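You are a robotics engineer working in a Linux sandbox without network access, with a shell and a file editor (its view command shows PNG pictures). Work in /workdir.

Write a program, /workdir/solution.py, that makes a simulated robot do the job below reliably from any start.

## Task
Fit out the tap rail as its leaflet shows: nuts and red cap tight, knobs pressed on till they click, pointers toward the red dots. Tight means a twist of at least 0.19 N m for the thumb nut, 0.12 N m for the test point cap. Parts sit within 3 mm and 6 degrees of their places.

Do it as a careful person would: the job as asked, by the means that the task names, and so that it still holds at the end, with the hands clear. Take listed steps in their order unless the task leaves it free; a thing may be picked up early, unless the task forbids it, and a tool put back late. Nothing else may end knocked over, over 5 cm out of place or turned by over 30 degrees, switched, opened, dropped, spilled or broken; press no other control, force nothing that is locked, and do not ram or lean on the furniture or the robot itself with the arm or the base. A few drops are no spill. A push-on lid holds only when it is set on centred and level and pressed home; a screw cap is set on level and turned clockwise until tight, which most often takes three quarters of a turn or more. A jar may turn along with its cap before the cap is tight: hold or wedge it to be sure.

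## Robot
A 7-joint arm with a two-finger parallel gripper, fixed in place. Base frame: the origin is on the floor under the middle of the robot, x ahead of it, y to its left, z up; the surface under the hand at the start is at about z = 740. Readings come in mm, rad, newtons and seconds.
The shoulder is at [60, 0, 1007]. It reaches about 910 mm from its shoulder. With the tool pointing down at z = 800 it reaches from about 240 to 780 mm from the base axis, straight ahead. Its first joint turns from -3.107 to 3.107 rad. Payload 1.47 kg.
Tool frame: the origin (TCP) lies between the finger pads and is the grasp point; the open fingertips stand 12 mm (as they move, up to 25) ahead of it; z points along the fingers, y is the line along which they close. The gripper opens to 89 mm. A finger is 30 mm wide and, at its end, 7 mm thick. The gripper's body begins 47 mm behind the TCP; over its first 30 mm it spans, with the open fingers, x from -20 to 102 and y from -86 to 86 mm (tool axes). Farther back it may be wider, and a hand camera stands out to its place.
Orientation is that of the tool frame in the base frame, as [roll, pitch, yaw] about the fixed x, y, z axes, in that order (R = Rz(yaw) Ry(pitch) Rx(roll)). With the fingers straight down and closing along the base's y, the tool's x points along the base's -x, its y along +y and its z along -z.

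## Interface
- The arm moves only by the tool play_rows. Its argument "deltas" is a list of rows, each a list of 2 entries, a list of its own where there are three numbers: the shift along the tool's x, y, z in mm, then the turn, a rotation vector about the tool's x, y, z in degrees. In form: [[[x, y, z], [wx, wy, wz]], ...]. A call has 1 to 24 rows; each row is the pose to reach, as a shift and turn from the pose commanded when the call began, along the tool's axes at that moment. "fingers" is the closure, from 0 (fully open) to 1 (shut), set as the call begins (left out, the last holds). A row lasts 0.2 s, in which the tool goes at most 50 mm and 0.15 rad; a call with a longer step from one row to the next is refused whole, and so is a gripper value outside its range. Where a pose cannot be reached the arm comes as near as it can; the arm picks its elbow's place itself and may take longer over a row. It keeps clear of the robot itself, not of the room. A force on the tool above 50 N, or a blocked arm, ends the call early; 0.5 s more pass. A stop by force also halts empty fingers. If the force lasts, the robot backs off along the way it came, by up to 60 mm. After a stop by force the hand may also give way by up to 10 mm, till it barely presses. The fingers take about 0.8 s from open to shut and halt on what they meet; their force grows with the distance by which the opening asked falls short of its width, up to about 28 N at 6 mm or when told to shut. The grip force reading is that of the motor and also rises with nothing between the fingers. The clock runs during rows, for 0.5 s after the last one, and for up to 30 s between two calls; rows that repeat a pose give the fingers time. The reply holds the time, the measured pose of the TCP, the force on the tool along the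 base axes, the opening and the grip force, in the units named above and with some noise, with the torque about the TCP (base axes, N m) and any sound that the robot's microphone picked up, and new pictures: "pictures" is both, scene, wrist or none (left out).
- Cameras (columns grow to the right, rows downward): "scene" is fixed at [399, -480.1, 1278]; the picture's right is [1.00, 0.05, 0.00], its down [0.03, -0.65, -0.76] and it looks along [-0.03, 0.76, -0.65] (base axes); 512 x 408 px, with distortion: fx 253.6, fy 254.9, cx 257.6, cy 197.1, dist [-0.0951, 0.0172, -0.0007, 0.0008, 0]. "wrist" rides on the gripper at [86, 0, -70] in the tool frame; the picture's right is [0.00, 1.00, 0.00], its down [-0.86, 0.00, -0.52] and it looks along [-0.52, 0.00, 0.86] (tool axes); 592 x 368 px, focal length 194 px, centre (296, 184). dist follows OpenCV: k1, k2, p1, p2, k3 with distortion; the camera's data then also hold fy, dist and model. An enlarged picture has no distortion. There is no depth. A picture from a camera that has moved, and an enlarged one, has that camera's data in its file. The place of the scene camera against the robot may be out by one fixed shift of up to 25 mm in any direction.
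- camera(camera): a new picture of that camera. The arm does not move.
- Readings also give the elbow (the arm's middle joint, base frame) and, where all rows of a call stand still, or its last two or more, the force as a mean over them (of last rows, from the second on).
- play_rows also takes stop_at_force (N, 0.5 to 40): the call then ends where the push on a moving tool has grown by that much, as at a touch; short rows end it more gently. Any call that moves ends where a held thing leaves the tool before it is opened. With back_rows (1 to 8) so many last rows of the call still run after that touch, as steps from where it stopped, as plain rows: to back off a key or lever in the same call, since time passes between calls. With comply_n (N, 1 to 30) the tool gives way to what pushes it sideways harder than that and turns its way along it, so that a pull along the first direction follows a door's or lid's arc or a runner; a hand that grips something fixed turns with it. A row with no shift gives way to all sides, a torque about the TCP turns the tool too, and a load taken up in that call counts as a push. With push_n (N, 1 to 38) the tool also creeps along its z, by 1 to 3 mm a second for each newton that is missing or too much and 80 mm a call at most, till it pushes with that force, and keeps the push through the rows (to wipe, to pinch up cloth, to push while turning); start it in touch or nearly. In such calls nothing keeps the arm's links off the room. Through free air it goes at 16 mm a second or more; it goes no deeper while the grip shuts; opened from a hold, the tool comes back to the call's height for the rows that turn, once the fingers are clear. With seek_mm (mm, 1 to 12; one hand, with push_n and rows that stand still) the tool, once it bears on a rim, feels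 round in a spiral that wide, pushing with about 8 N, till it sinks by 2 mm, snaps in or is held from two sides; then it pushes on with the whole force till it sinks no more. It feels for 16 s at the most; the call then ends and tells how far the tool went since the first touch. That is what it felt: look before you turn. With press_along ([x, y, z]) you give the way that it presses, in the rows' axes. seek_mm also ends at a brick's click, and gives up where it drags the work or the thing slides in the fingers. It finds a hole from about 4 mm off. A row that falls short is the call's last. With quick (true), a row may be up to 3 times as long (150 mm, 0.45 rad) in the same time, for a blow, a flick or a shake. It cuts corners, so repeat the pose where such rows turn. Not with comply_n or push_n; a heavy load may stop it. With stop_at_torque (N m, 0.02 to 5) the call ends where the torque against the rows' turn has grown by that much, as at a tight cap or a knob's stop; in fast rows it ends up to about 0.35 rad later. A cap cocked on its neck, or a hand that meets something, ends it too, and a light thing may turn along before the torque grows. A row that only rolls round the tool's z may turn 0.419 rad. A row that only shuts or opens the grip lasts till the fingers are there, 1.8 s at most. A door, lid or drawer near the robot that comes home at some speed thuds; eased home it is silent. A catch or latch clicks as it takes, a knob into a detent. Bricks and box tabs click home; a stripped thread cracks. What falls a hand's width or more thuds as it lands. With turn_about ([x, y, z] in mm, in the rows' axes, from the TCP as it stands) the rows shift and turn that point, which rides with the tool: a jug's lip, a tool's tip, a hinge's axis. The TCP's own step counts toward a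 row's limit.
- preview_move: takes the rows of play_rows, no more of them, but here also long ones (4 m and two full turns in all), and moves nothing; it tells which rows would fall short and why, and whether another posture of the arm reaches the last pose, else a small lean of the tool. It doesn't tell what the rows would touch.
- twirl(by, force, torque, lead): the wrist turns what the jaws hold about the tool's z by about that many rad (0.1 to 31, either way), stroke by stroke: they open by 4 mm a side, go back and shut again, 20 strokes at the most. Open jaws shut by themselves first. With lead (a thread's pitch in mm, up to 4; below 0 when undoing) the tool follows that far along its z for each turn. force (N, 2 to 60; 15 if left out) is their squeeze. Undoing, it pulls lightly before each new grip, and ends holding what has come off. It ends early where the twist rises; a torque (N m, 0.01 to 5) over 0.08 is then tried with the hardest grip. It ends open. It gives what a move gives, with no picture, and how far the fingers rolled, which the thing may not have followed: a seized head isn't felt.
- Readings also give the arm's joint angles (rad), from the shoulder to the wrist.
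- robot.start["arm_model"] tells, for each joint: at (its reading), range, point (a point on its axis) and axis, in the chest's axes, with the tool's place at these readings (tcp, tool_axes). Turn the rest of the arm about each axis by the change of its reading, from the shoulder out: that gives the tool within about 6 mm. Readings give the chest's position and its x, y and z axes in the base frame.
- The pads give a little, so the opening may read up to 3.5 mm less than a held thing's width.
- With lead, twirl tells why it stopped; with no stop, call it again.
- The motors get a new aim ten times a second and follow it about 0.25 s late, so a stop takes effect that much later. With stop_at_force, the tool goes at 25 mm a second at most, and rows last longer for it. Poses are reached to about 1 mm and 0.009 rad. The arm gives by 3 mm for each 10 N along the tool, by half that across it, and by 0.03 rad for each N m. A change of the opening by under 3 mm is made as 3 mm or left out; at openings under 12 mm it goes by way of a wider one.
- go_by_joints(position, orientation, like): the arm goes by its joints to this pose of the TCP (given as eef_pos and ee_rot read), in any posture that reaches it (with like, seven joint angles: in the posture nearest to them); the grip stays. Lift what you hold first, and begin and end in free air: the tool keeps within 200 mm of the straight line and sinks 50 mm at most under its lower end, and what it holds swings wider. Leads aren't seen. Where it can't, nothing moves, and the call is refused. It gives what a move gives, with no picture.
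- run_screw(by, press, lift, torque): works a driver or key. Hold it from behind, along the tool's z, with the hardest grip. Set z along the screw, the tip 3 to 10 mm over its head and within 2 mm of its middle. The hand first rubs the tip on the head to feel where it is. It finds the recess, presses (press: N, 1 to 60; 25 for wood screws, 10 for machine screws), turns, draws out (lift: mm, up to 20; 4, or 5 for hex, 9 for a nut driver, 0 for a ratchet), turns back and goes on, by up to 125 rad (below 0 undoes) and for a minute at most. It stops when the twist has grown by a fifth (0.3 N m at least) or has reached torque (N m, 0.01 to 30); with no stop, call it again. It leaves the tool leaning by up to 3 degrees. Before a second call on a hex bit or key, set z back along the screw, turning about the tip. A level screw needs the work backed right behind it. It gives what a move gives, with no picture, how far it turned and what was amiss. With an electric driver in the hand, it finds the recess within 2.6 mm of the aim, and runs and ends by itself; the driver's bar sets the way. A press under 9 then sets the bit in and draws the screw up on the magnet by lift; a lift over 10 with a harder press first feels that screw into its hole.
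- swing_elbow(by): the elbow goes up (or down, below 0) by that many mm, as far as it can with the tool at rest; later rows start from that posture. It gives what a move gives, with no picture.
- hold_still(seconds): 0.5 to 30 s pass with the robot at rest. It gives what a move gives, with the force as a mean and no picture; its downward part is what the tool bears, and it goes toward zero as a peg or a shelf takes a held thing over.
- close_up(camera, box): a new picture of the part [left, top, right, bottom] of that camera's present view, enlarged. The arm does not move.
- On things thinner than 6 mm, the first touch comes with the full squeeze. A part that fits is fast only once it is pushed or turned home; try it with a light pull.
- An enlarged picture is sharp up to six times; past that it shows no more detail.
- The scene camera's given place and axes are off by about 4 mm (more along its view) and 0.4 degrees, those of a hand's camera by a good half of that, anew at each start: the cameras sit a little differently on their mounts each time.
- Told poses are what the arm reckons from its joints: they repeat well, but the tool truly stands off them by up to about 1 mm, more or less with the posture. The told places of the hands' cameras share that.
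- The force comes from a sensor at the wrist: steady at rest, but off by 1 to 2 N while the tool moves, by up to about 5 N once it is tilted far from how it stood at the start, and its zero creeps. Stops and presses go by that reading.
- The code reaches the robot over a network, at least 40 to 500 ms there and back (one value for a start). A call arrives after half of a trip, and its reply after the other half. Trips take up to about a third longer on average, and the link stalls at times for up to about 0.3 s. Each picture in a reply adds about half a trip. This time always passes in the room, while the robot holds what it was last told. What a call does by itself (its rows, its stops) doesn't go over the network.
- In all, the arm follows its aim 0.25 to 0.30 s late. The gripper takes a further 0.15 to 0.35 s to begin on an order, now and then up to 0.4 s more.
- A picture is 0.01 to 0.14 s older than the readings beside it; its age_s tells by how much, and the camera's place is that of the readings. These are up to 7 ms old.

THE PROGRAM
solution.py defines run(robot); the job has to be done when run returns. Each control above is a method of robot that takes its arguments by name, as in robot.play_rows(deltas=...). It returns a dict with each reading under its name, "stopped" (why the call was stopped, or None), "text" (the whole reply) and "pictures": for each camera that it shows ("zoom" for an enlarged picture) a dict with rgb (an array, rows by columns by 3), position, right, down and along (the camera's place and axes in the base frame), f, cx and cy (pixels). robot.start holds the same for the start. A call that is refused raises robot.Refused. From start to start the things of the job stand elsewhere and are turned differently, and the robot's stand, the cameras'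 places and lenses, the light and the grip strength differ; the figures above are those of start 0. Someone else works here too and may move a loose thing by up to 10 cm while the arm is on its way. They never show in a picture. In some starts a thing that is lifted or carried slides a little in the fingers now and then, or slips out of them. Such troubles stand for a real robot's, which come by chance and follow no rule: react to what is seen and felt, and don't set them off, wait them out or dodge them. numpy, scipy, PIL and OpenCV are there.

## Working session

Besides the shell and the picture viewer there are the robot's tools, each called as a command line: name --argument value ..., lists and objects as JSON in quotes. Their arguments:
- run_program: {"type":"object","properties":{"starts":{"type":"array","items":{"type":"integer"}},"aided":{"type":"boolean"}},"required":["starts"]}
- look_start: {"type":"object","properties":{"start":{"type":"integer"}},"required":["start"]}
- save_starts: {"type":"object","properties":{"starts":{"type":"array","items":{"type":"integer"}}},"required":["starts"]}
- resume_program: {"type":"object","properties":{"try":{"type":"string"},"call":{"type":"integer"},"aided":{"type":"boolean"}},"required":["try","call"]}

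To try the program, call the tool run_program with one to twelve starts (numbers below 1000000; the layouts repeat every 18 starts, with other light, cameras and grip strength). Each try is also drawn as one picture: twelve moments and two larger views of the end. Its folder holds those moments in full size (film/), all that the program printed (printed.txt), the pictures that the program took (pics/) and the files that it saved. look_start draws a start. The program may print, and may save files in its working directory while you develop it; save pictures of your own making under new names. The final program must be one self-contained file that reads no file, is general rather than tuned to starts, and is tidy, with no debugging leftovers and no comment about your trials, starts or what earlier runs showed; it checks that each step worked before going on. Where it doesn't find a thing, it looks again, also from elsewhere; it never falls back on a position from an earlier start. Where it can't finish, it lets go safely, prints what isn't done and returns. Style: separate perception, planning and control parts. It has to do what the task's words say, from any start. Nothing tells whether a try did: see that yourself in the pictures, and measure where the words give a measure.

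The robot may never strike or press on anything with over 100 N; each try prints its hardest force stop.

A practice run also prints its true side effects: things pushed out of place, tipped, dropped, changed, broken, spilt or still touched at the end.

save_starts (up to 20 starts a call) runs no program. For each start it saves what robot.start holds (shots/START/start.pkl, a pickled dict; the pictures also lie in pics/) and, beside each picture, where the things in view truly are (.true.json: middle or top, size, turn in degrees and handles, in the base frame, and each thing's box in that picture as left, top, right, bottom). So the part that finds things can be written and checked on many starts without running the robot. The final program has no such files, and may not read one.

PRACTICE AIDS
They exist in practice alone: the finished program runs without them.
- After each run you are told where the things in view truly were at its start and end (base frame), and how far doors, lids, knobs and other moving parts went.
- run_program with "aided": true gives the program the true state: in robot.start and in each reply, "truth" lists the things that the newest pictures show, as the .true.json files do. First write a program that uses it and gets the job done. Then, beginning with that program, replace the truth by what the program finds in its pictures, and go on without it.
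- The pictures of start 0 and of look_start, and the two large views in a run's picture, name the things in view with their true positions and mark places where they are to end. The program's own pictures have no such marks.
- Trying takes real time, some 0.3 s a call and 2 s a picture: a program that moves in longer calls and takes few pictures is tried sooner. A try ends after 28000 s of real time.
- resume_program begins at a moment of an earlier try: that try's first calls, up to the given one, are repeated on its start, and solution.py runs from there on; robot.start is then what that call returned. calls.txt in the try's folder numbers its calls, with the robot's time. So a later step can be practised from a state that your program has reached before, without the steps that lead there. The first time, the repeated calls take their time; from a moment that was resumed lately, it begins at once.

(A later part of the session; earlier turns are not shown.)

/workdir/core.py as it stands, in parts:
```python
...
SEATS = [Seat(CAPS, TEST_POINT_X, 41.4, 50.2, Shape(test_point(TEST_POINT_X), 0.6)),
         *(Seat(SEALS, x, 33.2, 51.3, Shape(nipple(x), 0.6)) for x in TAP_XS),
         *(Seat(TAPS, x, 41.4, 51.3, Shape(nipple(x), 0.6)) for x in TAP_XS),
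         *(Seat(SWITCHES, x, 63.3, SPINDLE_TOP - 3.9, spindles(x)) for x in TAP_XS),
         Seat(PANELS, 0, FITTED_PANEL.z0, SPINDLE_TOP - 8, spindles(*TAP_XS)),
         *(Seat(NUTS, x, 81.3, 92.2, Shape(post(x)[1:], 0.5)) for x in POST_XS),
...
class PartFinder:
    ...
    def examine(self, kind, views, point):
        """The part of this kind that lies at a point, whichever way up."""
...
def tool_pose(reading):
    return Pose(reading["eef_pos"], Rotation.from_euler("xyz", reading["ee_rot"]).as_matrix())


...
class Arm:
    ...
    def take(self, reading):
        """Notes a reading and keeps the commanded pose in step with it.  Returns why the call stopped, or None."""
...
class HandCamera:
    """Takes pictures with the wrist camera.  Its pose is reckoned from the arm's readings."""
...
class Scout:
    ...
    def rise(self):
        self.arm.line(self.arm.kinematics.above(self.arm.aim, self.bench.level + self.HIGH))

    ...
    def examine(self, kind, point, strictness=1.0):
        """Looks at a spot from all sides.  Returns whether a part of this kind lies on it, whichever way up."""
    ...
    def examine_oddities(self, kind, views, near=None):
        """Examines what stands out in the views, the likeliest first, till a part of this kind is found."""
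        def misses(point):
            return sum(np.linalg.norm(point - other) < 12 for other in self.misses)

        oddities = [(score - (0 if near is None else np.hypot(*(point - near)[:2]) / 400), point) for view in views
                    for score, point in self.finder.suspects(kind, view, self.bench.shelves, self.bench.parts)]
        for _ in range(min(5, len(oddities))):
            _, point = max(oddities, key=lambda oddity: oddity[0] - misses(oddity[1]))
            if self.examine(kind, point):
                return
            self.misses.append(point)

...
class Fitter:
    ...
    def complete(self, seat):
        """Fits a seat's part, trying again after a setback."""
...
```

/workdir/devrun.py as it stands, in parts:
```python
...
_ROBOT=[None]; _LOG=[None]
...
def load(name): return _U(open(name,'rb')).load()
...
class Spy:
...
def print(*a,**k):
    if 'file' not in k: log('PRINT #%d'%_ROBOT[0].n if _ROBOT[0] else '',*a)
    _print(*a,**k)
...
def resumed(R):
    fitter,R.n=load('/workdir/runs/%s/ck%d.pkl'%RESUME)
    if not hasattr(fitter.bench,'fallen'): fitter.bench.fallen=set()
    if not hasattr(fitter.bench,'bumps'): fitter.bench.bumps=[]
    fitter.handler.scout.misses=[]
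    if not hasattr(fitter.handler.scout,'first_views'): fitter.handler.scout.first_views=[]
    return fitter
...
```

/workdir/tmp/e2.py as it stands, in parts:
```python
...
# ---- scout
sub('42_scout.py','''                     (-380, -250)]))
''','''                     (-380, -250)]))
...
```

```bash
cd /workdir; cp tmp/final_v8.py solution.py; ls runs | tail -4 | tr '\n' ' '; echo; cut -c1-150 runs/086_start109/log.txt | head -32
```

```text
084_start117 084_start118 086_start109 rebuilt109 
SEAT 15 bezel at x = 70 on the rail call 0 t 0 real 0 j [-0.04  0.27  0.03  1.88 -0.01  0.99  0.  ]
   sight_seated 0.1 [-0.07  0.03  6.48] 0.0
   survey 0 knob 0.79 632,-194; knob 0.71 565,-236; knob 0.62 696,-249;
   examine #38 bezel [ 733.5  -375.57] -> 0.4 [ 740.61 -375.85  760.66] axis [ 0.99 -0.15 -0.02]
   examine #50 bezel [247.31 246.5 ] -> 0.04 [236.1  235.15 758.67] axis [-0.81 -0.58 -0.01]
   examine #59 bezel [ 733.5  -375.57] -> 0.4 [ 740.63 -376.15  760.04] axis [ 0.99 -0.15 -0.02]
   examine #68 bezel [666.65 561.82] -> 0.28 [651.33 563.05 757.62] axis [ 0.03  1.   -0.01]
   examine #81 bezel [ 270.67 -379.4 ] -> 0.03 [ 273.71 -376.24  758.74] axis [ 0.68 -0.73 -0.  ]
   survey 1 knob 0.77 566,-236; knob 0.75 634,-192; knob 0.67 697,-249;
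   examine #124 bezel [ 451.31 -523.51] -> 0.03 [ 454.05 -526.38  759.27] axis [0.99 0.13 0.  ]
   examine #136 bezel [ 439.7  -363.97] -> 0.03 [ 432.59 -376.77  758.44] axis [-0.73 -0.69  0.02]
   examine #148 bezel [ 508.72 -113.83] -> 0.03 [ 515.94 -121.88  759.  ] axis [-0.83 -0.56 -0.01]
   examine #160 bezel [401.02 235.06] -> 0.04 [413.88 227.9  759.05] axis [ 1.   -0.01 -0.01]
   examine #172 bezel [350.06 416.2 ] -> 0.03 [354.08 430.05 758.92] axis [ 1.   -0.01 -0.  ]
PRINT #172 bezel at x = 70 on the rail: no bezel was found
   sight_seated 0.1 [-0.07  0.02  6.13] 0.0
   survey 0 knob 0.79 632,-194; knob 0.71 565,-236; knob 0.59 695,-249;
   examine #215 bezel [ 253.65 -112.06] -> 0.04 [ 255.52 -116.    759.55] axis [-1.    0.09  0.03]
   examine #228 bezel [520.28 564.92] -> 0.28 [524.21 555.41 758.6 ] axis [-0.    1.   -0.05]
   examine #240 bezel [549.9  252.34] -> 0.15 [565.74 242.64 759.38] axis [-0.02  1.    0.01]
   examine #252 bezel [269.25 510.17] -> 0.04 [276.32 521.82 759.31] axis [-1.    0.05 -0.  ]
   examine #261 bezel [ 793.03 -153.9 ] -> 0.23 [ 799.98 -158.46  758.43] axis [ 0.99 -0.11  0.01]
   survey 1 knob 0.77 566,-236; knob 0.76 633,-193; knob 0.65 697,-249;
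   examine #304 bezel [529.29 406.03] -> 0.15 [530.71 411.9  757.41] axis [-0.59  0.81 -0.03]
   examine #316 bezel [516.27 397.11] -> 0.14 [528.7  399.47 758.44] axis [ 0.99  0.14 -0.01]
   examine #328 bezel [519.22 473.61] -> 0.15 [527.65 477.54 756.93] axis [-0.71  0.71 -0.01]
   examine #340 bezel [127.77 396.88] -> 0.29 [125.98 412.69 757.26] axis [ 0.   -1.   -0.05]
   examine #349 bezel [805.06 148.29] -> 0.31 [817.62 145.06 758.81] axis [-0.98  0.2  -0.07]
PRINT #349 bezel at x = 70 on the rail: no bezel was found
   sight_seated 0.11 [-0.08  0.02  6.17] 0.0
   survey 0 knob 0.70 565,-236; knob 0.59 633,-193; knob 0.58 696,-249;
   examine #392 bezel [505.08 560.22] -> 0.35 [513.7  554.55 759.41] axis [-0.    1.   -0.08]
```

```bash
cd /workdir; cat > tmp/e.py <<'EOF'
from tmp.ed import *
sub('42_scout.py','''        """Examines what stands out in the views, the likeliest first, till a part of this kind is found."""
''','''        """Examines what stands out in the views, the likeliest first, till a part of this kind is found.

        What scores over 1 was not there at first; it is believed even if it is partly hidden.
        """
''')
sub('42_scout.py','''            _, point = max(oddities, key=lambda oddity: oddity[0] - misses(oddity[1]))
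            if self.examine(kind, point):
''','''            score, point = max(oddities, key=lambda oddity: oddity[0] - misses(oddity[1]))
            if self.examine(kind, point, 0.7 if score > 1 else 1.0):
''')
EOF
./py tmp/e.py
cat > exp.py <<'EOF'

def run(robot):
    R=_ROBOT[0]=Spy(robot); _LOG[0]=open('log.txt','w'); _T0[0]=_time.time()
    globals()['RESUME']=('rebuilt109',15); f=resumed(R); f.arm.aim=tool_pose(robot.start); f.arm.take(robot.start)
    look=HandCamera.look
    def limited(s,*a):
        if R.n>330: raise KeyboardInterrupt
        return look(s,*a)
    HandCamera.look=limited
    try: f.complete(SEATS[15])
    except (Setback,KeyboardInterrupt) as e: print('Stopped',e)
    f.handler.scout.rise()
EOF
./mkexp; awk 'length>120' core.py
```

```text
(no output)
```

resume_program --try "084_start109" --call 653

```text
start 109: the program ran to its end; ended at 1557 s after 99 calls; force stops 0; side effects: none; picture: runs/087_start109/film.png
truly, at the start (base frame, mm): tap seal middle [413.0, 285.0, 744.0], turned -92.0 degrees; gas tap middle [483.0, 227.0, 776.0], turned -131.0 degrees; spark switch middle [738.0, -76.0, 746.0], turned 146.0 degrees; bezel middle [499.0, -33.0, 744.0], turned -5.0 degrees; tap seal middle [465.0, 111.0, 744.0], turned -131.0 degrees; gas tap middle [749.0, 308.0, 776.0], turned 142.0 degrees; spark switch middle [496.0, 59.0, 746.0], turned 133.0 degrees; bezel middle [496.0, -235.0, 744.0], turned 122.0 degrees; tap seal middle [522.0, 163.0, 744.0], turned 145.0 degrees; gas tap middle [562.0, 243.0, 776.0], turned -150.0 degrees; spark switch middle [683.0, -128.0, 746.0], turned 40.0 degrees; bezel middle [510.0, -145.0, 744.0], turned -92.0 degrees; control panel middle [725.0, 116.0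, 745.0], turned -98.0 degrees; control knob middle [565.0, -236.0, 753.0], turned 90.0 degrees; control knob middle [633.0, -192.0, 753.0], turned -166.0 degrees; control knob middle [696.0, -248.0, 753.0], turned 41.0 degrees
truly, at the end (base frame, mm): gas tap middle [607.0, 65.0, 818.0], turned -90.0 degrees; bezel middle [592.0, 66.0, 826.0], turned 146.0 degrees; gas tap middle [607.0, -4.0, 818.0], turned -90.0 degrees; bezel middle [594.0, -4.0, 826.0], turned -164.0 degrees; gas tap middle [607.0, 135.0, 818.0], turned -90.0 degrees; bezel middle [593.0, 135.0, 826.0], turned -23.0 degrees; control panel middle [593.0, 60.0, 816.0], turned -90.0 degrees; control knob middle [565.0, -236.0, 753.0], turned 90.0 degrees; control knob middle [633.0, -192.0, 753.0], turned -166.0 degrees; control knob middle [696.0, -248.0, 753.0], turned 41.0 degrees; thumb nut middle [593.0, -57.0, 829.0], turned -146.0 degrees; thumb nut middle [593.0, 177.0, 829.0], turned -168.0 degrees; test point cap middle [593.0, -113.0, 790.0], turned 88.0 degrees; tap rail leaflet middle [892.0, 110.0, 873.0], turned -90.0 degrees; tin leaflet middle [892.0, -310.0, 873.0], turned -90.0 degrees; orange t-shirt middle [653.0, -404.0, 770.0], its own corners (two of the hem, then the upper outer ends) [[570.0, -413.0, 741.0], [642.0, -400.0, 741.0], [697.0, -507.0, 741.0], [594.0, -330.0, 741.0]], the middle of its top edge [741.0, -434.0, 742.0], 21% lying open
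bezel at x = 70 on the rail: the arm did not arrive: stopped in row 16: the held thing left the tool; the commanded pose is now the measured one
```

```bash
cd /workdir; cp tmp/final_v8.py solution.py; d=$(ls -d runs/0*_start109 | tail -1); echo $d; cut -c1-175 $d/log.txt | head -48
```

```text
runs/087_start109
SEAT 15 bezel at x = 70 on the rail call 0 t 0 real 0 j [-0.04  0.27  0.03  1.88 -0.01  0.99  0.  ]
   sight_seated 0.11 [-0.02  0.01  6.  ] -0.0
   survey 0 knob 0.77 633,-194; knob 0.69 565,-236; knob 0.58 696,-249;
   examine #38 bezel [ 732.92 -374.57] -> 0.39 [ 740.66 -375.58  760.85] axis [ 0.99 -0.15 -0.01]
   next_move Move bezel RELOCATE to [ 464.85 -160.87  759.26] tilt 91 -> 90 grip 37+14 lean 15 -> 16 clear 60.0 -8.18
   look_at bezel [ 736.7 -375. ] -> 0.58 [ 0.28 -2.78 -0.  ] 0.0
   grasp gap 36.4 27.9 [-1.38  0.   18.13] foot z 18.9
    STOP #51 play_rows stopped in row 16: the held thing left the tool; the commanded pose is now the measured one
    HEARD #51 thud
PRINT #51 bezel at x = 70 on the rail: the arm did not arrive: stopped in row 16: the held thing left the tool; the commanded pose is now the measured one
   holds_something False 0.0
   examine #70 bezel [ 371.52 -195.15] -> 0.67 [ 363.14 -200.61  743.58] axis [ 0. -0.  1.]
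   sight_seated 0.1 [-0.08  0.02  6.17] 0.0
   next_move Move bezel direct tilt 0 -> 0 grip 37+12 lean 0 -> 0 clear 60.0 14.96
   look_at bezel [ 362.66 -200.61] -> 0.64 [-0.06  1.03  0.68] 0.0
   grasp gap 35.5 27.6 [-0.07  0.   27.54] foot z -1.47
   sight_held 0.73 [-0.19  0.15  0.11] 0.0 | free 0.75 [-0.59  0.19  0.57] [-0.41 -0.25 -0.  ]
   sight_pin [-0.83 -0.45 -0.5 ]
   feel met at [0.32 0.12 3.59] [ 0.   -0.09  0.42] [-0.01  0.01  0.  ]
   insert [-0.12  0.32 -0.41]
   sight_seated 0.59 [ 0.04 -0.05 -0.53] -0.0
```

```bash
cd /workdir; : > exp.py; ./mkcore; cp core.py solution.py; cp core.py tmp/final_v9.py; rm -rf tmp/src_v9; cp -r src tmp/src_v9; python3 -c "import solution"; awk 'length>120' solution.py; diff tmp/final_v8.py solution.py | grep -c '^[<>]'; grep -nE "open\(|pickle|truth|imwrite|np\.load|start [0-9]|trial|debug|TODO" solution.py; python3 - <<'EOF'
import ast,re
s=open('/workdir/solution.py').read(); t=ast.parse(s)
names={n.name for n in ast.walk(t) if isinstance(n,(ast.FunctionDef,ast.ClassDef))}|{x.id for n in t.body if isinstance(n,ast.Assign) for y in n.targets for x in ast.walk(y) if isinstance(x,ast.Name)}|{a.asname or a.name for n in t.body if isinstance(n,(ast.Import,ast.ImportFrom)) for a in n.names}
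print('unused:',[n for n in names if len(re.findall(r'\b'+n+r'\b',s))<2])
EOF
```

```text
42
unused: ['run', '__matmul__']
```

run_program --starts '[119,120,121,122,123,124,125,126,127,128,129,130]'

```text
start 119: the program ran to its end; ended at 1668 s after 765 calls; force stops 0; side effects: none; picture: runs/088_start119/film.png
truly, at the start (base frame, mm): tap seal middle [762.0, 348.0, 744.0], turned 77.0 degrees; gas tap middle [673.0, 388.0, 776.0], turned 126.0 degrees; spark switch middle [697.0, 216.0, 746.0], turned -147.0 degrees; bezel middle [516.0, 85.0, 744.0], turned 91.0 degrees; tap seal middle [692.0, 285.0, 744.0], turned 91.0 degrees; gas tap middle [399.0, 381.0, 776.0], turned -11.0 degrees; spark switch middle [741.0, -132.0, 746.0], turned -85.0 degrees; bezel middle [516.0, 2.0, 744.0], turned -84.0 degrees; tap seal middle [606.0, 374.0, 744.0], turned -176.0 degrees; gas tap middle [490.0, 363.0, 776.0], turned 174.0 degrees; spark switch middle [583.0, -102.0, 746.0], turned 169.0 degrees; bezel middle [506.0, -118.0, 744.0], turned 146.0 degrees; control panel middle [370.0, 199.0, 745.0], turned 118.0 degrees; control knob middle [681.0, 34.0, 753.0], turned -96.0 degrees; control knob middle [649.0, -85.0, 753.0], turned 49.0 degrees; control knob middle [728.0, -37.0, 753.0], turned -101.0 degrees
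truly, at the end (base frame, mm): gas tap middle [607.0, 95.0, 818.0], turned -90.0 degrees; bezel middle [594.0, 95.0, 826.0], turned -50.0 degrees; gas tap middle [607.0, 165.0, 818.0], turned -91.0 degrees; bezel middle [594.0, 235.0, 826.0], turned -25.0 degrees; gas tap middle [607.0, 235.0, 818.0], turned -91.0 degrees; bezel middle [594.0, 165.0, 826.0], turned -154.0 degrees; control panel middle [593.0, 160.0, 816.0], turned -90.0 degrees; control knob middle [593.0, 165.0, 847.0], turned -90.0 degrees; control knob middle [593.0, 235.0, 847.0], turned -91.0 degrees; control knob middle [594.0, 95.0, 847.0], turned -89.0 degrees; thumb nut middle [593.0, 277.0, 829.0], turned -12.0 degrees; thumb nut middle [593.0, 43.0, 829.0], turned 107.0 degrees; test point cap middle [593.0, -13.0, 790.0], turned -174.0 degrees; tap rail leaflet middle [891.0, 213.0, 873.0], turned -91.0 degrees; tin leaflet middle [892.0, -210.0, 873.0], turned -90.0 degrees; orange t-shirt middle [651.0, -306.0, 773.0], its own corners (two of the hem, then the upper outer ends) [[570.0, -313.0, 741.0], [642.0, -301.0, 741.0], [696.0, -407.0, 741.0], [594.0, -231.0, 741.0]], the middle of its top edge [736.0, -329.0, 743.0], 21% lying open
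The tap rail is fitted out.

start 120: the program ran to its end; ended at 1708 s after 744 calls; force stops 0; side effects: none; picture: runs/088_start120/film.png
truly, at the start (base frame, mm): tap seal middle [176.0, -446.0, 744.0], turned -65.0 degrees; gas tap middle [175.0, -346.0, 776.0], turned 40.0 degrees; spark switch middle [-29.0, -407.0, 746.0], turned 57.0 degrees; bezel middle [-180.0, -664.0, 744.0], turned 113.0 degrees; tap seal middle [215.0, -421.0, 744.0], turned -158.0 degrees; gas tap middle [131.0, -483.0, 776.0], turned -173.0 degrees; spark switch middle [-194.0, -443.0, 746.0], turned -104.0 degrees; bezel middle [98.0, -391.0, 744.0], turned 1.0 degrees; tap seal middle [146.0, -612.0, 744.0], turned -118.0 degrees; gas tap middle [249.0, -575.0, 776.0], turned 119.0 degrees; spark switch middle [-75.0, -470.0, 746.0], turned 164.0 degrees; bezel middle [16.0, -321.0, 744.0], turned -139.0 degrees; control panel middle [39.0, -678.0, 745.0], turned -178.0 degrees; control knob middle [-295.0, -439.0, 753.0], turned -32.0 degrees; control knob middle [-296.0, -618.0, 753.0], turned -70.0 degrees; control knob middle [-256.0, -514.0, 753.0], turned 161.0 degrees
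truly, at the end (base frame, mm): gas tap middle [85.0, -557.0, 818.0], turned -180.0 degrees; bezel middle [86.0, -544.0, 826.0], turned -176.0 degrees; gas tap middle [-55.0, -557.0, 818.0], turned 180.0 degrees; bezel middle [-55.0, -544.0, 826.0], turned -29.0 degrees; gas tap middle [15.0, -557.0, 818.0], turned -180.0 degrees; bezel middle [15.0, -544.0, 826.0], turned -129.0 degrees; control panel middle [11.0, -544.0, 816.0], turned -180.0 degrees; control knob middle [85.0, -544.0, 847.0], turned -180.0 degrees; control knob middle [-55.0, -543.0, 847.0], turned 180.0 degrees; control knob middle [15.0, -543.0, 847.0], turned -178.0 degrees; thumb nut middle [127.0, -543.0, 829.0], turned 179.0 degrees; thumb nut middle [-107.0, -543.0, 829.0], turned 160.0 degrees; test point cap middle [-163.0, -543.0, 790.0], turned 151.0 degrees; tap rail leaflet middle [87.0, -839.0, 873.0], turned -179.0 degrees; tin leaflet middle [-360.0, -842.0, 873.0], turned 180.0 degrees; orange t-shirt middle [-456.0, -601.0, 773.0], its own corners (two of the hem, then the upper outer ends) [[-463.0, -520.0, 741.0], [-451.0, -592.0, 741.0], [-557.0, -646.0, 741.0], [-381.0, -544.0, 741.0]], the middle of its top edge [-479.0, -686.0, 743.0], 21% lying open
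seal at x = -70 on the rail: it is not in its place
The tap rail is fitted out.

start 121: the program ran to its end; ended at 1566 s after 739 calls; force stops 0; side effects: none; picture: runs/088_start121/film.png
truly, at the start (base frame, mm): tap seal middle [653.0, 293.0, 744.0], turned 1.0 degrees; gas tap middle [506.0, 353.0, 776.0], turned -53.0 degrees; spark switch middle [752.0, -36.0, 746.0], turned -146.0 degrees; bezel middle [369.0, 304.0, 744.0], turned -17.0 degrees; tap seal middle [637.0, 331.0, 744.0], turned 44.0 degrees; gas tap middle [416.0, 392.0, 776.0], turned -152.0 degrees; spark switch middle [734.0, -200.0, 746.0], turned -77.0 degrees; bezel middle [469.0, 11.0, 744.0], turned 29.0 degrees; tap seal middle [420.0, 276.0, 744.0], turned -130.0 degrees; gas tap middle [354.0, 221.0, 776.0], turned 77.0 degrees; spark switch middle [679.0, -116.0, 746.0], turned 21.0 degrees; bezel middle [491.0, -188.0, 744.0], turned -113.0 degrees; control panel middle [729.0, 156.0, 745.0], turned -96.0 degrees; control knob middle [468.0, -76.0, 753.0], turned -37.0 degrees; control knob middle [601.0, -175.0, 753.0], turned 16.0 degrees; control knob middle [687.0, -52.0, 753.0], turned -113.0 degrees
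truly, at the end (base frame, mm): gas tap middle [607.0, 115.0, 818.0], turned -90.0 degrees; bezel middle [593.0, 115.0, 826.0], turned -47.0 degrees; gas tap middle [608.0, 45.0, 818.0], turned -91.0 degrees; bezel middle [594.0, 45.0, 826.0], turned 49.0 degrees; gas tap middle [607.0, 185.0, 818.0], turned -91.0 degrees; bezel middle [594.0, 185.0, 826.0], turned -152.0 degrees; control panel middle [593.0, 110.0, 816.0], turned -90.0 degrees; control knob middle [594.0, 185.0, 847.0], turned -89.0 degrees; control knob middle [594.0, 45.0, 847.0], turned -90.0 degrees; control knob middle [593.0, 115.0, 847.0], turned -90.0 degrees; thumb nut middle [593.0, 227.0, 829.0], turned -27.0 degrees; thumb nut middle [593.0, -7.0, 829.0], turned 22.0 degrees; test point cap middle [593.0, -63.0, 790.0], turned -2.0 degrees; tap rail leaflet middle [892.0, 160.0, 873.0], turned -90.0 degrees; tin leaflet middle [892.0, -260.0, 873.0], turned -90.0 degrees; orange t-shirt middle [651.0, -356.0, 773.0], its own corners (two of the hem, then the upper outer ends) [[570.0, -363.0, 741.0], [642.0, -350.0, 741.0], [696.0, -457.0, 741.0], [594.0, -280.0, 741.0]], the middle of its top edge [736.0, -378.0, 743.0], 21% lying open
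seal at x = 0 on the rail: it is not in its place
bezel at x = 70 on the rail: the arm did not arrive: stopped in row 4: the held thing left the tool; the commanded pose is now the measured one
The tap rail is fitted out.

start 122: the program ran to its end; ended at 1518 s after 739 calls; force stops 0; side effects: none; picture: runs/088_start122/film.png
truly, at the start (base frame, mm): tap seal middle [582.0, 278.0, 744.0], turned 85.0 degrees; gas tap middle [455.0, 159.0, 776.0], turned 68.0 degrees; spark switch middle [556.0, -163.0, 746.0], turned 85.0 degrees; bezel middle [495.0, 40.0, 744.0], turned 88.0 degrees; tap seal middle [573.0, 43.0, 744.0], turned -43.0 degrees; gas tap middle [732.0, 258.0, 776.0], turned -113.0 degrees; spark switch middle [733.0, -188.0, 746.0], turned 88.0 degrees; bezel middle [549.0, -78.0, 744.0], turned -36.0 degrees; tap seal middle [365.0, 96.0, 744.0], turned -32.0 degrees; gas tap middle [663.0, 217.0, 776.0], turned -30.0 degrees; spark switch middle [571.0, -224.0, 746.0], turned 151.0 degrees; bezel middle [653.0, -232.0, 744.0], turned 76.0 degrees; control panel middle [790.0, 53.0, 745.0], turned -89.0 degrees; control knob middle [790.0, -146.0, 753.0], turned -19.0 degrees; control knob middle [538.0, -296.0, 753.0], turned -156.0 degrees; control knob middle [780.0, -259.0, 753.0], turned -31.0 degrees
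truly, at the end (base frame, mm): gas tap middle [657.0, 85.0, 818.0], turned -91.0 degrees; bezel middle [644.0, 85.0, 826.0], turned 126.0 degrees; gas tap middle [657.0, -55.0, 818.0], turned -90.0 degrees; bezel middle [644.0, 15.0, 826.0], turned 105.0 degrees; gas tap middle [658.0, 15.0, 818.0], turned -89.0 degrees; bezel middle [644.0, -55.0, 826.0], turned 136.0 degrees; control panel middle [643.0, 10.0, 816.0], turned -90.0 degrees; control knob middle [644.0, 15.0, 847.0], turned -90.0 degrees; control knob middle [643.0, 85.0, 847.0], turned -90.0 degrees; control knob middle [643.0, -55.0, 847.0], turned -89.0 degrees; thumb nut middle [643.0, -107.0, 829.0], turned -63.0 degrees; thumb nut middle [643.0, 127.0, 829.0], turned 27.0 degrees; test point cap middle [643.0, -163.0, 790.0], turned -101.0 degrees; tap rail leaflet middle [942.0, 60.0, 873.0], turned -90.0 degrees; tin leaflet middle [942.0, -360.0, 873.0], turned -90.0 degrees; orange t-shirt middle [701.0, -456.0, 773.0], its own corners (two of the hem, then the upper outer ends) [[620.0, -463.0, 741.0], [692.0, -450.0, 741.0], [746.0, -557.0, 741.0], [644.0, -380.0, 741.0]], the middle of its top edge [786.0, -478.0, 743.0], 21% lying open
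The tap rail is fitted out.

start 123: the program ran to its end; ended at 1548 s after 752 calls; force stops 0; side effects: none; picture: runs/088_start123/film.png
truly, at the start (base frame, mm): tap seal middle [491.0, 282.0, 744.0], turned 79.0 degrees; gas tap middle [514.0, 176.0, 776.0], turned 86.0 degrees; spark switch middle [721.0, 5.0, 746.0], turned -14.0 degrees; bezel middle [459.0, 62.0, 744.0], turned -94.0 degrees; tap seal middle [399.0, 302.0, 744.0], turned 23.0 degrees; gas tap middle [675.0, 391.0, 776.0], turned -46.0 degrees; spark switch middle [756.0, -74.0, 746.0], turned -100.0 degrees; bezel middle [526.0, 53.0, 744.0], turned 131.0 degrees; tap seal middle [519.0, 129.0, 744.0], turned 39.0 degrees; gas tap middle [487.0, 377.0, 776.0], turned -48.0 degrees; spark switch middle [506.0, -141.0, 746.0], turned -90.0 degrees; bezel middle [475.0, -27.0, 744.0], turned 55.0 degrees; control panel middle [705.0, 191.0, 745.0], turned -93.0 degrees; control knob middle [615.0, -143.0, 753.0], turned -10.0 degrees; control knob middle [666.0, -58.0, 753.0], turned -159.0 degrees; control knob middle [730.0, -138.0, 753.0], turned 126.0 degrees
truly, at the end (base frame, mm): gas tap middle [607.0, 235.0, 818.0], turned -89.0 degrees; bezel middle [593.0, 165.0, 826.0], turned -84.0 degrees; gas tap middle [607.0, 95.0, 818.0], turned -90.0 degrees; bezel middle [594.0, 235.0, 826.0], turned 10.0 degrees; gas tap middle [607.0, 165.0, 818.0], turned -90.0 degrees; bezel middle [594.0, 95.0, 826.0], turned 75.0 degrees; control panel middle [593.0, 160.0, 816.0], turned -90.0 degrees; control knob middle [593.0, 165.0, 847.0], turned -88.0 degrees; control knob middle [593.0, 235.0, 847.0], turned -91.0 degrees; control knob middle [594.0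, 95.0, 847.0], turned -90.0 degrees; thumb nut middle [593.0, 277.0, 829.0], turned 172.0 degrees; thumb nut middle [593.0, 43.0, 829.0], turned 147.0 degrees; test point cap middle [593.0, -13.0, 790.0], turned 145.0 degrees; tap rail leaflet middle [888.0, 223.0, 873.0], turned -93.0 degrees; tin leaflet middle [892.0, -210.0, 873.0], turned -90.0 degrees; orange t-shirt middle [651.0, -306.0, 773.0], its own corners (two of the hem, then the upper outer ends) [[570.0, -313.0, 741.0], [642.0, -300.0, 741.0], [696.0, -407.0, 741.0], [594.0, -230.0, 741.0]], the middle of its top edge [736.0, -328.0, 743.0], 21% lying open
knob at x = 70 on the rail: it does not point to its dot
The tap rail is fitted out.

start 124: the program ran to its end; ended at 1533 s after 739 calls; force stops 0; side effects: none; picture: runs/088_start124/film.png
truly, at the start (base frame, mm): tap seal middle [339.0, -416.0, 744.0], turned 38.0 degrees; gas tap middle [191.0, -295.0, 776.0], turned 31.0 degrees; spark switch middle [-22.0, -678.0, 746.0], turned -166.0 degrees; bezel middle [91.0, -461.0, 744.0], turned -168.0 degrees; tap seal middle [311.0, -606.0, 744.0], turned -77.0 degrees; gas tap middle [312.0, -550.0, 776.0], turned -23.0 degrees; spark switch middle [50.0, -404.0, 746.0], turned -179.0 degrees; bezel middle [-26.0, -448.0, 744.0], turned 131.0 degrees; tap seal middle [148.0, -469.0, 744.0], turned -127.0 degrees; gas tap middle [229.0, -417.0, 776.0], turned 106.0 degrees; spark switch middle [-143.0, -443.0, 746.0], turned -146.0 degrees; bezel middle [-173.0, -509.0, 744.0], turned -86.0 degrees; control panel middle [168.0, -682.0, 745.0], turned -174.0 degrees; control knob middle [-87.0, -698.0, 753.0], turned -84.0 degrees; control knob middle [-175.0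, -576.0, 753.0], turned 25.0 degrees; control knob middle [-170.0, -657.0, 753.0], turned -52.0 degrees
truly, at the end (base frame, mm): gas tap middle [115.0, -557.0, 818.0], turned -180.0 degrees; bezel middle [45.0, -544.0, 826.0], turned 32.0 degrees; gas tap middle [45.0, -558.0, 818.0], turned 179.0 degrees; bezel middle [115.0, -544.0, 826.0], turned 161.0 degrees; gas tap middle [185.0, -558.0, 818.0], turned -179.0 degrees; bezel middle [185.0, -544.0, 826.0], turned 24.0 degrees; control panel middle [110.0, -543.0, 816.0], turned -180.0 degrees; control knob middle [45.0, -544.0, 847.0], turned -177.0 degrees; control knob middle [115.0, -543.0, 847.0], turned 180.0 degrees; control knob middle [185.0, -544.0, 847.0], turned -180.0 degrees; thumb nut middle [-7.0, -543.0, 829.0], turned 130.0 degrees; thumb nut middle [227.0, -543.0, 829.0], turned -169.0 degrees; test point cap middle [-63.0, -543.0, 790.0], turned -8.0 degrees; tap rail leaflet middle [199.0, -842.0, 873.0], turned -178.0 degrees; tin leaflet middle [-260.0, -842.0, 873.0], turned 180.0 degrees; orange t-shirt middle [-356.0, -601.0, 773.0], its own corners (two of the hem, then the upper outer ends) [[-363.0, -520.0, 741.0], [-351.0, -592.0, 741.0], [-457.0, -646.0, 741.0], [-281.0, -544.0, 741.0]], the middle of its top edge [-379.0, -686.0, 743.0], 21% lying open
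seal at x = -70 on the rail: the arm did not arrive: stopped in row 8: the held thing left the tool; the commanded pose is now the measured one
The tap rail is fitted out.

start 125: the program ran to its end; ended at 1611 s after 769 calls; force stops 0; side effects: none; picture: runs/088_start125/film.png
truly, at the start (base frame, mm): tap seal middle [695.0, 341.0, 744.0], turned 97.0 degrees; gas tap middle [520.0, 67.0, 776.0], turned 142.0 degrees; spark switch middle [553.0, 148.0, 746.0], turned -105.0 degrees; bezel middle [575.0, -94.0, 744.0], turned -6.0 degrees; tap seal middle [573.0, 76.0, 744.0], turned -170.0 degrees; gas tap middle [502.0, 252.0, 776.0], turned -164.0 degrees; spark switch middle [790.0, -124.0, 746.0], turned -138.0 degrees; bezel middle [522.0, -20.0, 744.0], turned 116.0 degrees; tap seal middle [555.0, 274.0, 744.0], turned -28.0 degrees; gas tap middle [789.0, 346.0, 776.0], turned 120.0 degrees; spark switch middle [532.0, -173.0, 746.0], turned -2.0 degrees; bezel middle [515.0, -103.0, 744.0], turned 82.0 degrees; control panel middle [758.0, 172.0, 745.0], turned -91.0 degrees; control knob middle [623.0, -159.0, 753.0], turned 92.0 degrees; control knob middle [724.0, -97.0, 753.0], turned 70.0 degrees; control knob middle [691.0, -155.0, 753.0], turned -80.0 degrees
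truly, at the end (base frame, mm): gas tap middle [657.0, 185.0, 818.0], turned -90.0 degrees; bezel middle [643.0, 115.0, 826.0], turned 14.0 degrees; gas tap middle [657.0, 115.0, 818.0], turned -91.0 degrees; bezel middle [643.0, 45.0, 826.0], turned 135.0 degrees; gas tap middle [658.0, 45.0, 818.0], turned -91.0 degrees; bezel middle [644.0, 185.0, 826.0], turned 143.0 degrees; control panel middle [643.0, 110.0, 816.0], turned -90.0 degrees; control knob middle [643.0, 186.0, 847.0], turned -90.0 degrees; control knob middle [643.0, 116.0, 847.0], turned -90.0 degrees; control knob middle [644.0, 45.0, 847.0], turned -89.0 degrees; thumb nut middle [643.0, 227.0, 829.0], turned 68.0 degrees; thumb nut middle [643.0, -7.0, 829.0], turned 59.0 degrees; test point cap middle [643.0, -63.0, 790.0], turned -85.0 degrees; tap rail leaflet middle [946.0, 179.0, 873.0], turned -89.0 degrees; tin leaflet middle [942.0, -260.0, 873.0], turned -90.0 degrees; orange t-shirt middle [701.0, -356.0, 773.0], its own corners (two of the hem, then the upper outer ends) [[620.0, -363.0, 741.0], [692.0, -350.0, 741.0], [746.0, -457.0, 741.0], [644.0, -280.0, 741.0]], the middle of its top edge [786.0, -378.0, 743.0], 21% lying open
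The tap rail is fitted out.

start 126: the program ran to its end; ended at 2015 s after 930 calls; force stops 0; side effects: none; picture: runs/088_start126/film.png
truly, at the start (base frame, mm): tap seal middle [527.0, 81.0, 744.0], turned 171.0 degrees; gas tap middle [403.0, 159.0, 776.0], turned 63.0 degrees; spark switch middle [693.0, -118.0, 746.0], turned -149.0 degrees; bezel middle [475.0, -59.0, 744.0], turned -173.0 degrees; tap seal middle [475.0, 177.0, 744.0], turned -173.0 degrees; gas tap middle [558.0, 279.0, 776.0], turned -160.0 degrees; spark switch middle [755.0, -148.0, 746.0], turned -118.0 degrees; bezel middle [507.0, 2.0, 744.0], turned -18.0 degrees; tap seal middle [412.0, 267.0, 744.0], turned 102.0 degrees; gas tap middle [702.0, 265.0, 776.0], turned -140.0 degrees; spark switch middle [407.0, 61.0, 746.0], turned -143.0 degrees; bezel middle [515.0, -194.0, 744.0], turned -81.0 degrees; control panel middle [713.0, 55.0, 745.0], turned -88.0 degrees; control knob middle [507.0, -288.0, 753.0], turned 78.0 degrees; control knob middle [704.0, -270.0, 753.0], turned -100.0 degrees; control knob middle [656.0, -210.0, 753.0], turned -20.0 degrees
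truly, at the end (base frame, mm): gas tap middle [607.0, 85.0, 818.0], turned -90.0 degrees; bezel middle [593.0, -55.0, 826.0], turned -123.0 degrees; gas tap middle [608.0, -55.0, 818.0], turned -90.0 degrees; bezel middle [593.0, 15.0, 826.0], turned -167.0 degrees; gas tap middle [607.0, 15.0, 818.0], turned -90.0 degrees; bezel middle [594.0, 85.0, 826.0], turned -11.0 degrees; control panel middle [593.0, 11.0, 816.0], turned -90.0 degrees; control knob middle [593.0, 15.0, 847.0], turned -90.0 degrees; control knob middle [593.0, 85.0, 847.0], turned -90.0 degrees; control knob middle [594.0, -55.0, 847.0], turned -90.0 degrees; thumb nut middle [593.0, -107.0, 829.0], turned -31.0 degrees; test point cap middle [593.0, -163.0, 790.0], turned -174.0 degrees; tap rail leaflet middle [892.0, 60.0, 873.0], turned -90.0 degrees; tin leaflet middle [892.0, -360.0, 873.0], turned -90.0 degrees; orange t-shirt middle [651.0, -456.0, 773.0], its own corners (two of the hem, then the upper outer ends) [[570.0, -463.0, 741.0], [642.0, -450.0, 741.0], [696.0, -557.0, 741.0], [594.0, -380.0, 741.0]], the middle of its top edge [736.0, -478.0, 743.0], 21% lying open
thumb nut at x = -112 on the rail: the arm did not arrive: stopped in row 5: the held thing left the tool; the commanded pose is now the measured one
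The tap rail is fitted out.

start 127: the program ran to its end; ended at 2240 s after 954 calls; force stops 0; side effects: none; picture: runs/088_start127/film.png
truly, at the start (base frame, mm): tap seal middle [413.0, 285.0, 744.0], turned -92.0 degrees; gas tap middle [483.0, 227.0, 776.0], turned -131.0 degrees; spark switch middle [738.0, -76.0, 746.0], turned 146.0 degrees; bezel middle [499.0, -33.0, 744.0], turned -5.0 degrees; tap seal middle [465.0, 111.0, 744.0], turned -131.0 degrees; gas tap middle [749.0, 308.0, 776.0], turned 142.0 degrees; spark switch middle [496.0, 59.0, 746.0], turned 133.0 degrees; bezel middle [496.0, -235.0, 744.0], turned 122.0 degrees; tap seal middle [522.0, 163.0, 744.0], turned 145.0 degrees; gas tap middle [562.0, 243.0, 776.0], turned -150.0 degrees; spark switch middle [683.0, -128.0, 746.0], turned 40.0 degrees; bezel middle [510.0, -145.0, 744.0], turned -92.0 degrees; control panel middle [725.0, 116.0, 745.0], turned -98.0 degrees; control knob middle [565.0, -236.0, 753.0], turned 90.0 degrees; control knob middle [633.0, -192.0, 753.0], turned -166.0 degrees; control knob middle [696.0, -248.0, 753.0], turned 41.0 degrees
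truly, at the end (base frame, mm): gas tap middle [608.0, 65.0, 818.0], turned -90.0 degrees; bezel middle [594.0, -5.0, 826.0], turned 135.0 degrees; gas tap middle [607.0, -5.0, 818.0], turned -89.0 degrees; bezel middle [593.0, 135.0, 826.0], turned 83.0 degrees; gas tap middle [607.0, 135.0, 818.0], turned -90.0 degrees; bezel middle [593.0, 65.0, 826.0], turned -64.0 degrees; control panel middle [593.0, 61.0, 816.0], turned -90.0 degrees; control knob middle [593.0, -5.0, 847.0], turned -90.0 degrees; control knob middle [593.0, 135.0, 847.0], turned -90.0 degrees; control knob middle [593.0, 65.0, 847.0], turned -87.0 degrees; thumb nut middle [593.0, 177.0, 829.0], turned -101.0 degrees; thumb nut middle [593.0, -57.0, 829.0], turned 148.0 degrees; test point cap middle [593.0, -113.0, 790.0], turned 88.0 degrees; tap rail leaflet middle [892.0, 110.0, 873.0], turned -90.0 degrees; tin leaflet middle [892.0, -310.0, 873.0], turned -90.0 degrees; orange t-shirt middle [651.0, -406.0, 773.0], its own corners (two of the hem, then the upper outer ends) [[570.0, -413.0, 741.0], [642.0, -400.0, 741.0], [696.0, -507.0, 741.0], [594.0, -330.0, 741.0]], the middle of its top edge [736.0, -428.0, 743.0], 21% lying open
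control panel at x = 0 on the rail: the arm did not arrive: stopped in row 5: the held thing left the tool; the commanded pose is now the measured one
knob at x = -70 on the rail: the arm did not arrive: stopped in row 5: the held thing left the tool; the commanded pose is now the measured one
knob at x = 0 on the rail: the arm did not arrive: stopped in row 5: the held thing left the tool; the commanded pose is now the measured one
The tap rail is fitted out.

start 128: the program ran to its end; ended at 1977 s after 797 calls; force stops 0; side effects: none; picture: runs/088_start128/film.png
truly, at the start (base frame, mm): tap seal middle [300.0, -460.0, 744.0], turned 41.0 degrees; gas tap middle [401.0, -563.0, 776.0], turned 103.0 degrees; spark switch middle [172.0, -480.0, 746.0], turned -139.0 degrees; bezel middle [312.0, -398.0, 744.0], turned -104.0 degrees; tap seal middle [384.0, -333.0, 744.0], turned 32.0 degrees; gas tap middle [167.0, -346.0, 776.0], turned -49.0 degrees; spark switch middle [-47.0, -695.0, 746.0], turned 143.0 degrees; bezel middle [60.0, -420.0, 744.0], turned 165.0 degrees; tap seal middle [434.0, -635.0, 744.0], turned 168.0 degrees; gas tap middle [486.0, -396.0, 776.0], turned -40.0 degrees; spark switch middle [-126.0, -684.0, 746.0], turned 168.0 degrees; bezel middle [135.0, -417.0, 744.0], turned 84.0 degrees; control panel middle [202.0, -664.0, 745.0], turned 179.0 degrees; control knob middle [-116.0, -623.0, 753.0], turned -33.0 degrees; control knob middle [-147.0, -516.0, 753.0], turned 45.0 degrees; control knob middle [-35.0, -483.0, 753.0], turned 84.0 degrees
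truly, at the end (base frame, mm): gas tap middle [165.0, -557.0, 818.0], turned 180.0 degrees; bezel middle [165.0, -544.0, 826.0], turned -124.0 degrees; gas tap middle [95.0, -557.0, 818.0], turned -179.0 degrees; bezel middle [236.0, -543.0, 826.0], turned -110.0 degrees; gas tap middle [235.0, -557.0, 818.0], turned -180.0 degrees; bezel middle [95.0, -543.0, 826.0], turned 37.0 degrees; control panel middle [161.0, -543.0, 816.0], turned 180.0 degrees; control knob middle [235.0, -543.0, 847.0], turned 179.0 degrees; control knob middle [165.0, -543.0, 847.0], turned 178.0 degrees; control knob middle [95.0, -543.0, 847.0], turned -179.0 degrees; thumb nut middle [43.0, -543.0, 829.0], turned -142.0 degrees; thumb nut middle [277.0, -543.0, 829.0], turned -15.0 degrees; test point cap middle [-13.0, -543.0, 790.0], turned 159.0 degrees; tap rail leaflet middle [213.0, -828.0, 873.0], turned -179.0 degrees; tin leaflet middle [-210.0, -842.0, 873.0], turned 180.0 degrees; orange t-shirt middle [-306.0, -601.0, 773.0], its own corners (two of the hem, then the upper outer ends) [[-313.0, -520.0, 741.0], [-301.0, -592.0, 741.0], [-407.0, -646.0, 741.0], [-231.0, -544.0, 741.0]], the middle of its top edge [-329.0, -686.0, 743.0], 21% lying open
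bezel at x = -70 on the rail: the arm did not arrive: stopped in row 4: the held thing left the tool; the commanded pose is now the measured one
The tap rail is fitted out.

start 129: the program ran to its end; ended at 1884 s after 905 calls; force stops 0; side effects: none; picture: runs/088_start129/film.png
truly, at the start (base frame, mm): tap seal middle [541.0, 147.0, 744.0], turned -170.0 degrees; gas tap middle [308.0, 187.0, 776.0], turned 110.0 degrees; spark switch middle [476.0, 82.0, 746.0], turned -179.0 degrees; bezel middle [386.0, 103.0, 744.0], turned 167.0 degrees; tap seal middle [521.0, 358.0, 744.0], turned 154.0 degrees; gas tap middle [533.0, 237.0, 776.0], turned 110.0 degrees; spark switch middle [614.0, -149.0, 746.0], turned 8.0 degrees; bezel middle [497.0, -58.0, 744.0], turned -111.0 degrees; tap seal middle [370.0, 228.0, 744.0], turned 55.0 degrees; gas tap middle [662.0, 376.0, 776.0], turned 47.0 degrees; spark switch middle [718.0, -62.0, 746.0], turned 58.0 degrees; bezel middle [446.0, 152.0, 744.0], turned 6.0 degrees; control panel middle [705.0, 147.0, 745.0], turned -86.0 degrees; control knob middle [673.0, -171.0, 753.0], turned 178.0 degrees; control knob middle [481.0, -148.0, 753.0], turned -33.0 degrees; control knob middle [748.0, -178.0, 753.0], turned 134.0 degrees
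truly, at the end (base frame, mm): gas tap middle [607.0, 185.0, 818.0], turned -90.0 degrees; bezel middle [594.0, 186.0, 826.0], turned -163.0 degrees; gas tap middle [607.0, 115.0, 818.0], turned -90.0 degrees; bezel middle [593.0, 45.0, 826.0], turned -101.0 degrees; gas tap middle [608.0, 45.0, 818.0], turned -90.0 degrees; bezel middle [594.0, 115.0, 826.0], turned -5.0 degrees; control panel middle [594.0, 110.0, 816.0], turned -90.0 degrees; control knob middle [593.0, 115.0, 847.0], turned -92.0 degrees; control knob middle [593.0, 185.0, 847.0], turned -90.0 degrees; control knob middle [593.0, 45.0, 847.0], turned -90.0 degrees; thumb nut middle [593.0, 227.0, 829.0], turned -63.0 degrees; thumb nut middle [593.0, -7.0, 829.0], turned 176.0 degrees; test point cap middle [593.0, -63.0, 790.0], turned 167.0 degrees; tap rail leaflet middle [869.0, 210.0, 873.0], turned -88.0 degrees; tin leaflet middle [892.0, -260.0, 873.0], turned -90.0 degrees; orange t-shirt middle [651.0, -356.0, 773.0], its own corners (two of the hem, then the upper outer ends) [[570.0, -363.0, 741.0], [642.0, -351.0, 741.0], [696.0, -457.0, 741.0], [594.0, -281.0, 741.0]], the middle of its top edge [736.0, -379.0, 743.0], 21% lying open
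seal at x = 0 on the rail: the seal has moved in the fingers
spark switch at x = 70 on the rail: the arm did not arrive: stopped in row 5: the held thing left the tool; the commanded pose is now the measured one
knob at x = -70 on the rail: it does not point to its dot
The tap rail is fitted out.

start 130: the program ran to its end; ended at 1328 s after 565 calls; force stops 0; side effects: none; picture: runs/088_start130/film.png
truly, at the start (base frame, mm): tap seal middle [153.0, -454.0, 744.0], turned -87.0 degrees; gas tap middle [415.0, -393.0, 776.0], turned -67.0 degrees; spark switch middle [-12.0, -657.0, 746.0], turned 156.0 degrees; bezel middle [40.0, -405.0, 744.0], turned 127.0 degrees; tap seal middle [438.0, -733.0, 744.0], turned -61.0 degrees; gas tap middle [236.0, -484.0, 776.0], turned 39.0 degrees; spark switch middle [-66.0, -695.0, 746.0], turned 154.0 degrees; bezel middle [-23.0, -464.0, 744.0], turned 180.0 degrees; tap seal middle [372.0, -581.0, 744.0], turned -50.0 degrees; gas tap middle [276.0, -378.0, 776.0], turned 19.0 degrees; spark switch middle [-182.0, -413.0, 746.0], turned -168.0 degrees; bezel middle [-85.0, -427.0, 744.0], turned -175.0 degrees; control panel middle [188.0, -660.0, 745.0], turned 173.0 degrees; control knob middle [120.0, -398.0, 753.0], turned -41.0 degrees; control knob middle [-154.0, -526.0, 753.0], turned -50.0 degrees; control knob middle [-170.0, -681.0, 753.0], turned -161.0 degrees
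truly, at the end (base frame, mm): tap seal middle [185.0, -543.0, 778.0], turned -51.0 degrees; gas tap middle [415.0, -393.0, 776.0], turned -67.0 degrees; spark switch middle [-12.0, -657.0, 746.0], turned 156.0 degrees; bezel middle [40.0, -405.0, 744.0], turned 127.0 degrees; tap seal middle [115.0, -544.0, 778.0], turned -17.0 degrees; gas tap middle [236.0, -484.0, 776.0], turned 39.0 degrees; spark switch middle [-66.0, -695.0, 746.0], turned 154.0 degrees; bezel middle [-23.0, -464.0, 744.0], turned 180.0 degrees; tap seal middle [158.0, -567.0, 756.0], turned -27.0 degrees; gas tap middle [276.0, -378.0, 776.0], turned 19.0 degrees; spark switch middle [-182.0, -413.0, 746.0], turned -168.0 degrees; bezel middle [-85.0, -427.0, 744.0], turned -175.0 degrees; control panel middle [188.0, -660.0, 745.0], turned 173.0 degrees; control knob middle [120.0, -398.0, 753.0], turned -41.0 degrees; control knob middle [-154.0, -526.0, 753.0], turned -50.0 degrees; control knob middle [-170.0, -681.0, 753.0], turned -161.0 degrees
seal at x = 0 on the rail: the seal has moved in the fingers
seal at x = 70 on the rail: no seal can be gripped
seal at x = 70 on the rail: no seal can be gripped
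seal at x = 70 on the rail: no seal can be gripped
seal at x = 70 on the rail: no seal can be gripped
seal at x = 70 on the rail: no seal can be gripped
seal at x = 70 on the rail: no seal can be gripped
seal at x = 70 on the rail: no seal can be gripped
seal at x = 70 on the rail: no seal can be gripped
Stopped: the seal at x = 70 on the rail could not be fitted.
Not done: seal at x = 70 on the rail; tap at x = -70 on the rail; tap at x = 0 on the rail; tap at x = 70 on the rail; spark switch at x = -70 on the rail; spark switch at x = 0 on the rail; spark switch at x = 70 on the rail; control panel at x = 0 on the rail; thumb nut at x = -112 on the rail; thumb nut at x = 122 on the rail; bezel at x = -70 on the rail; bezel at x = 0 on the rail; bezel at x = 70 on the rail; knob at x = -70 on the rail; knob at x = 0 on the rail; knob at x = 70 on the rail
```

```bash
cd /workdir; ./py tmp/hidden.py 088 119:593,165,-90 120:15,-543,180 121:593,115,-90 122:643,15,-90 123:593,165,-90 124:115,-543,180 125:643,115,-90 126:593,15,-90 127:593,65,-90 128:165,-543,180 129:593,115,-90; python3 -c "
import cv2; a=cv2.imread('/workdir/tmp/a.png'); cv2.imwrite('/workdir/tmp/b.png',cv2.resize(a,None,fx=.75,fy=.75,interpolation=cv2.INTER_AREA))"
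cat > tmp/t26.py <<'EOF'
import glob,json,cv2,numpy as np,sys
def crops(run,P,R,lo,count,least=0):
    tiles=[]
    for f in sorted(glob.glob(f'/workdir/runs/{run}/pics/*zoom.json'),key=lambda f:int(f.split('/')[-1].split('_')[0])):
        n=int(f.split('/')[-1].split('_')[0]); j=json.load(open(f)); d=np.array(P)-j['position']; z=d@j['along']
        u,v=j['cx']+j['f']*(d@j['right'])/z, j['cy']+j['f']*(d@j['down'])/z
        if n>=lo and z>20 and 40<u<550 and 40<v<330 and j['f']/z>least:
            r=R*j['f']/z; M=np.array([[130/r,0,130-130/r*u],[0,130/r,130-130/r*v]])
            t=cv2.warpAffine(cv2.imread(f[:-4]+'png'),M,(260,260),flags=cv2.INTER_CUBIC); cv2.putText(t,f'{run[-3:]}:{n}',(5,20),0,0.7,(0,255,255),2); tiles.append(t)
    return tiles[:count] if count>0 else tiles[count:]
t=crops('088_start130',[158,-567,756],45,240,5,2.3)+crops('088_start126',[593,127,829],45,0,-1,2.3)
cv2.imwrite('/workdir/tmp/a.png',np.hstack(t))
EOF
./py tmp/t26.py
```

```text
(no output)
```

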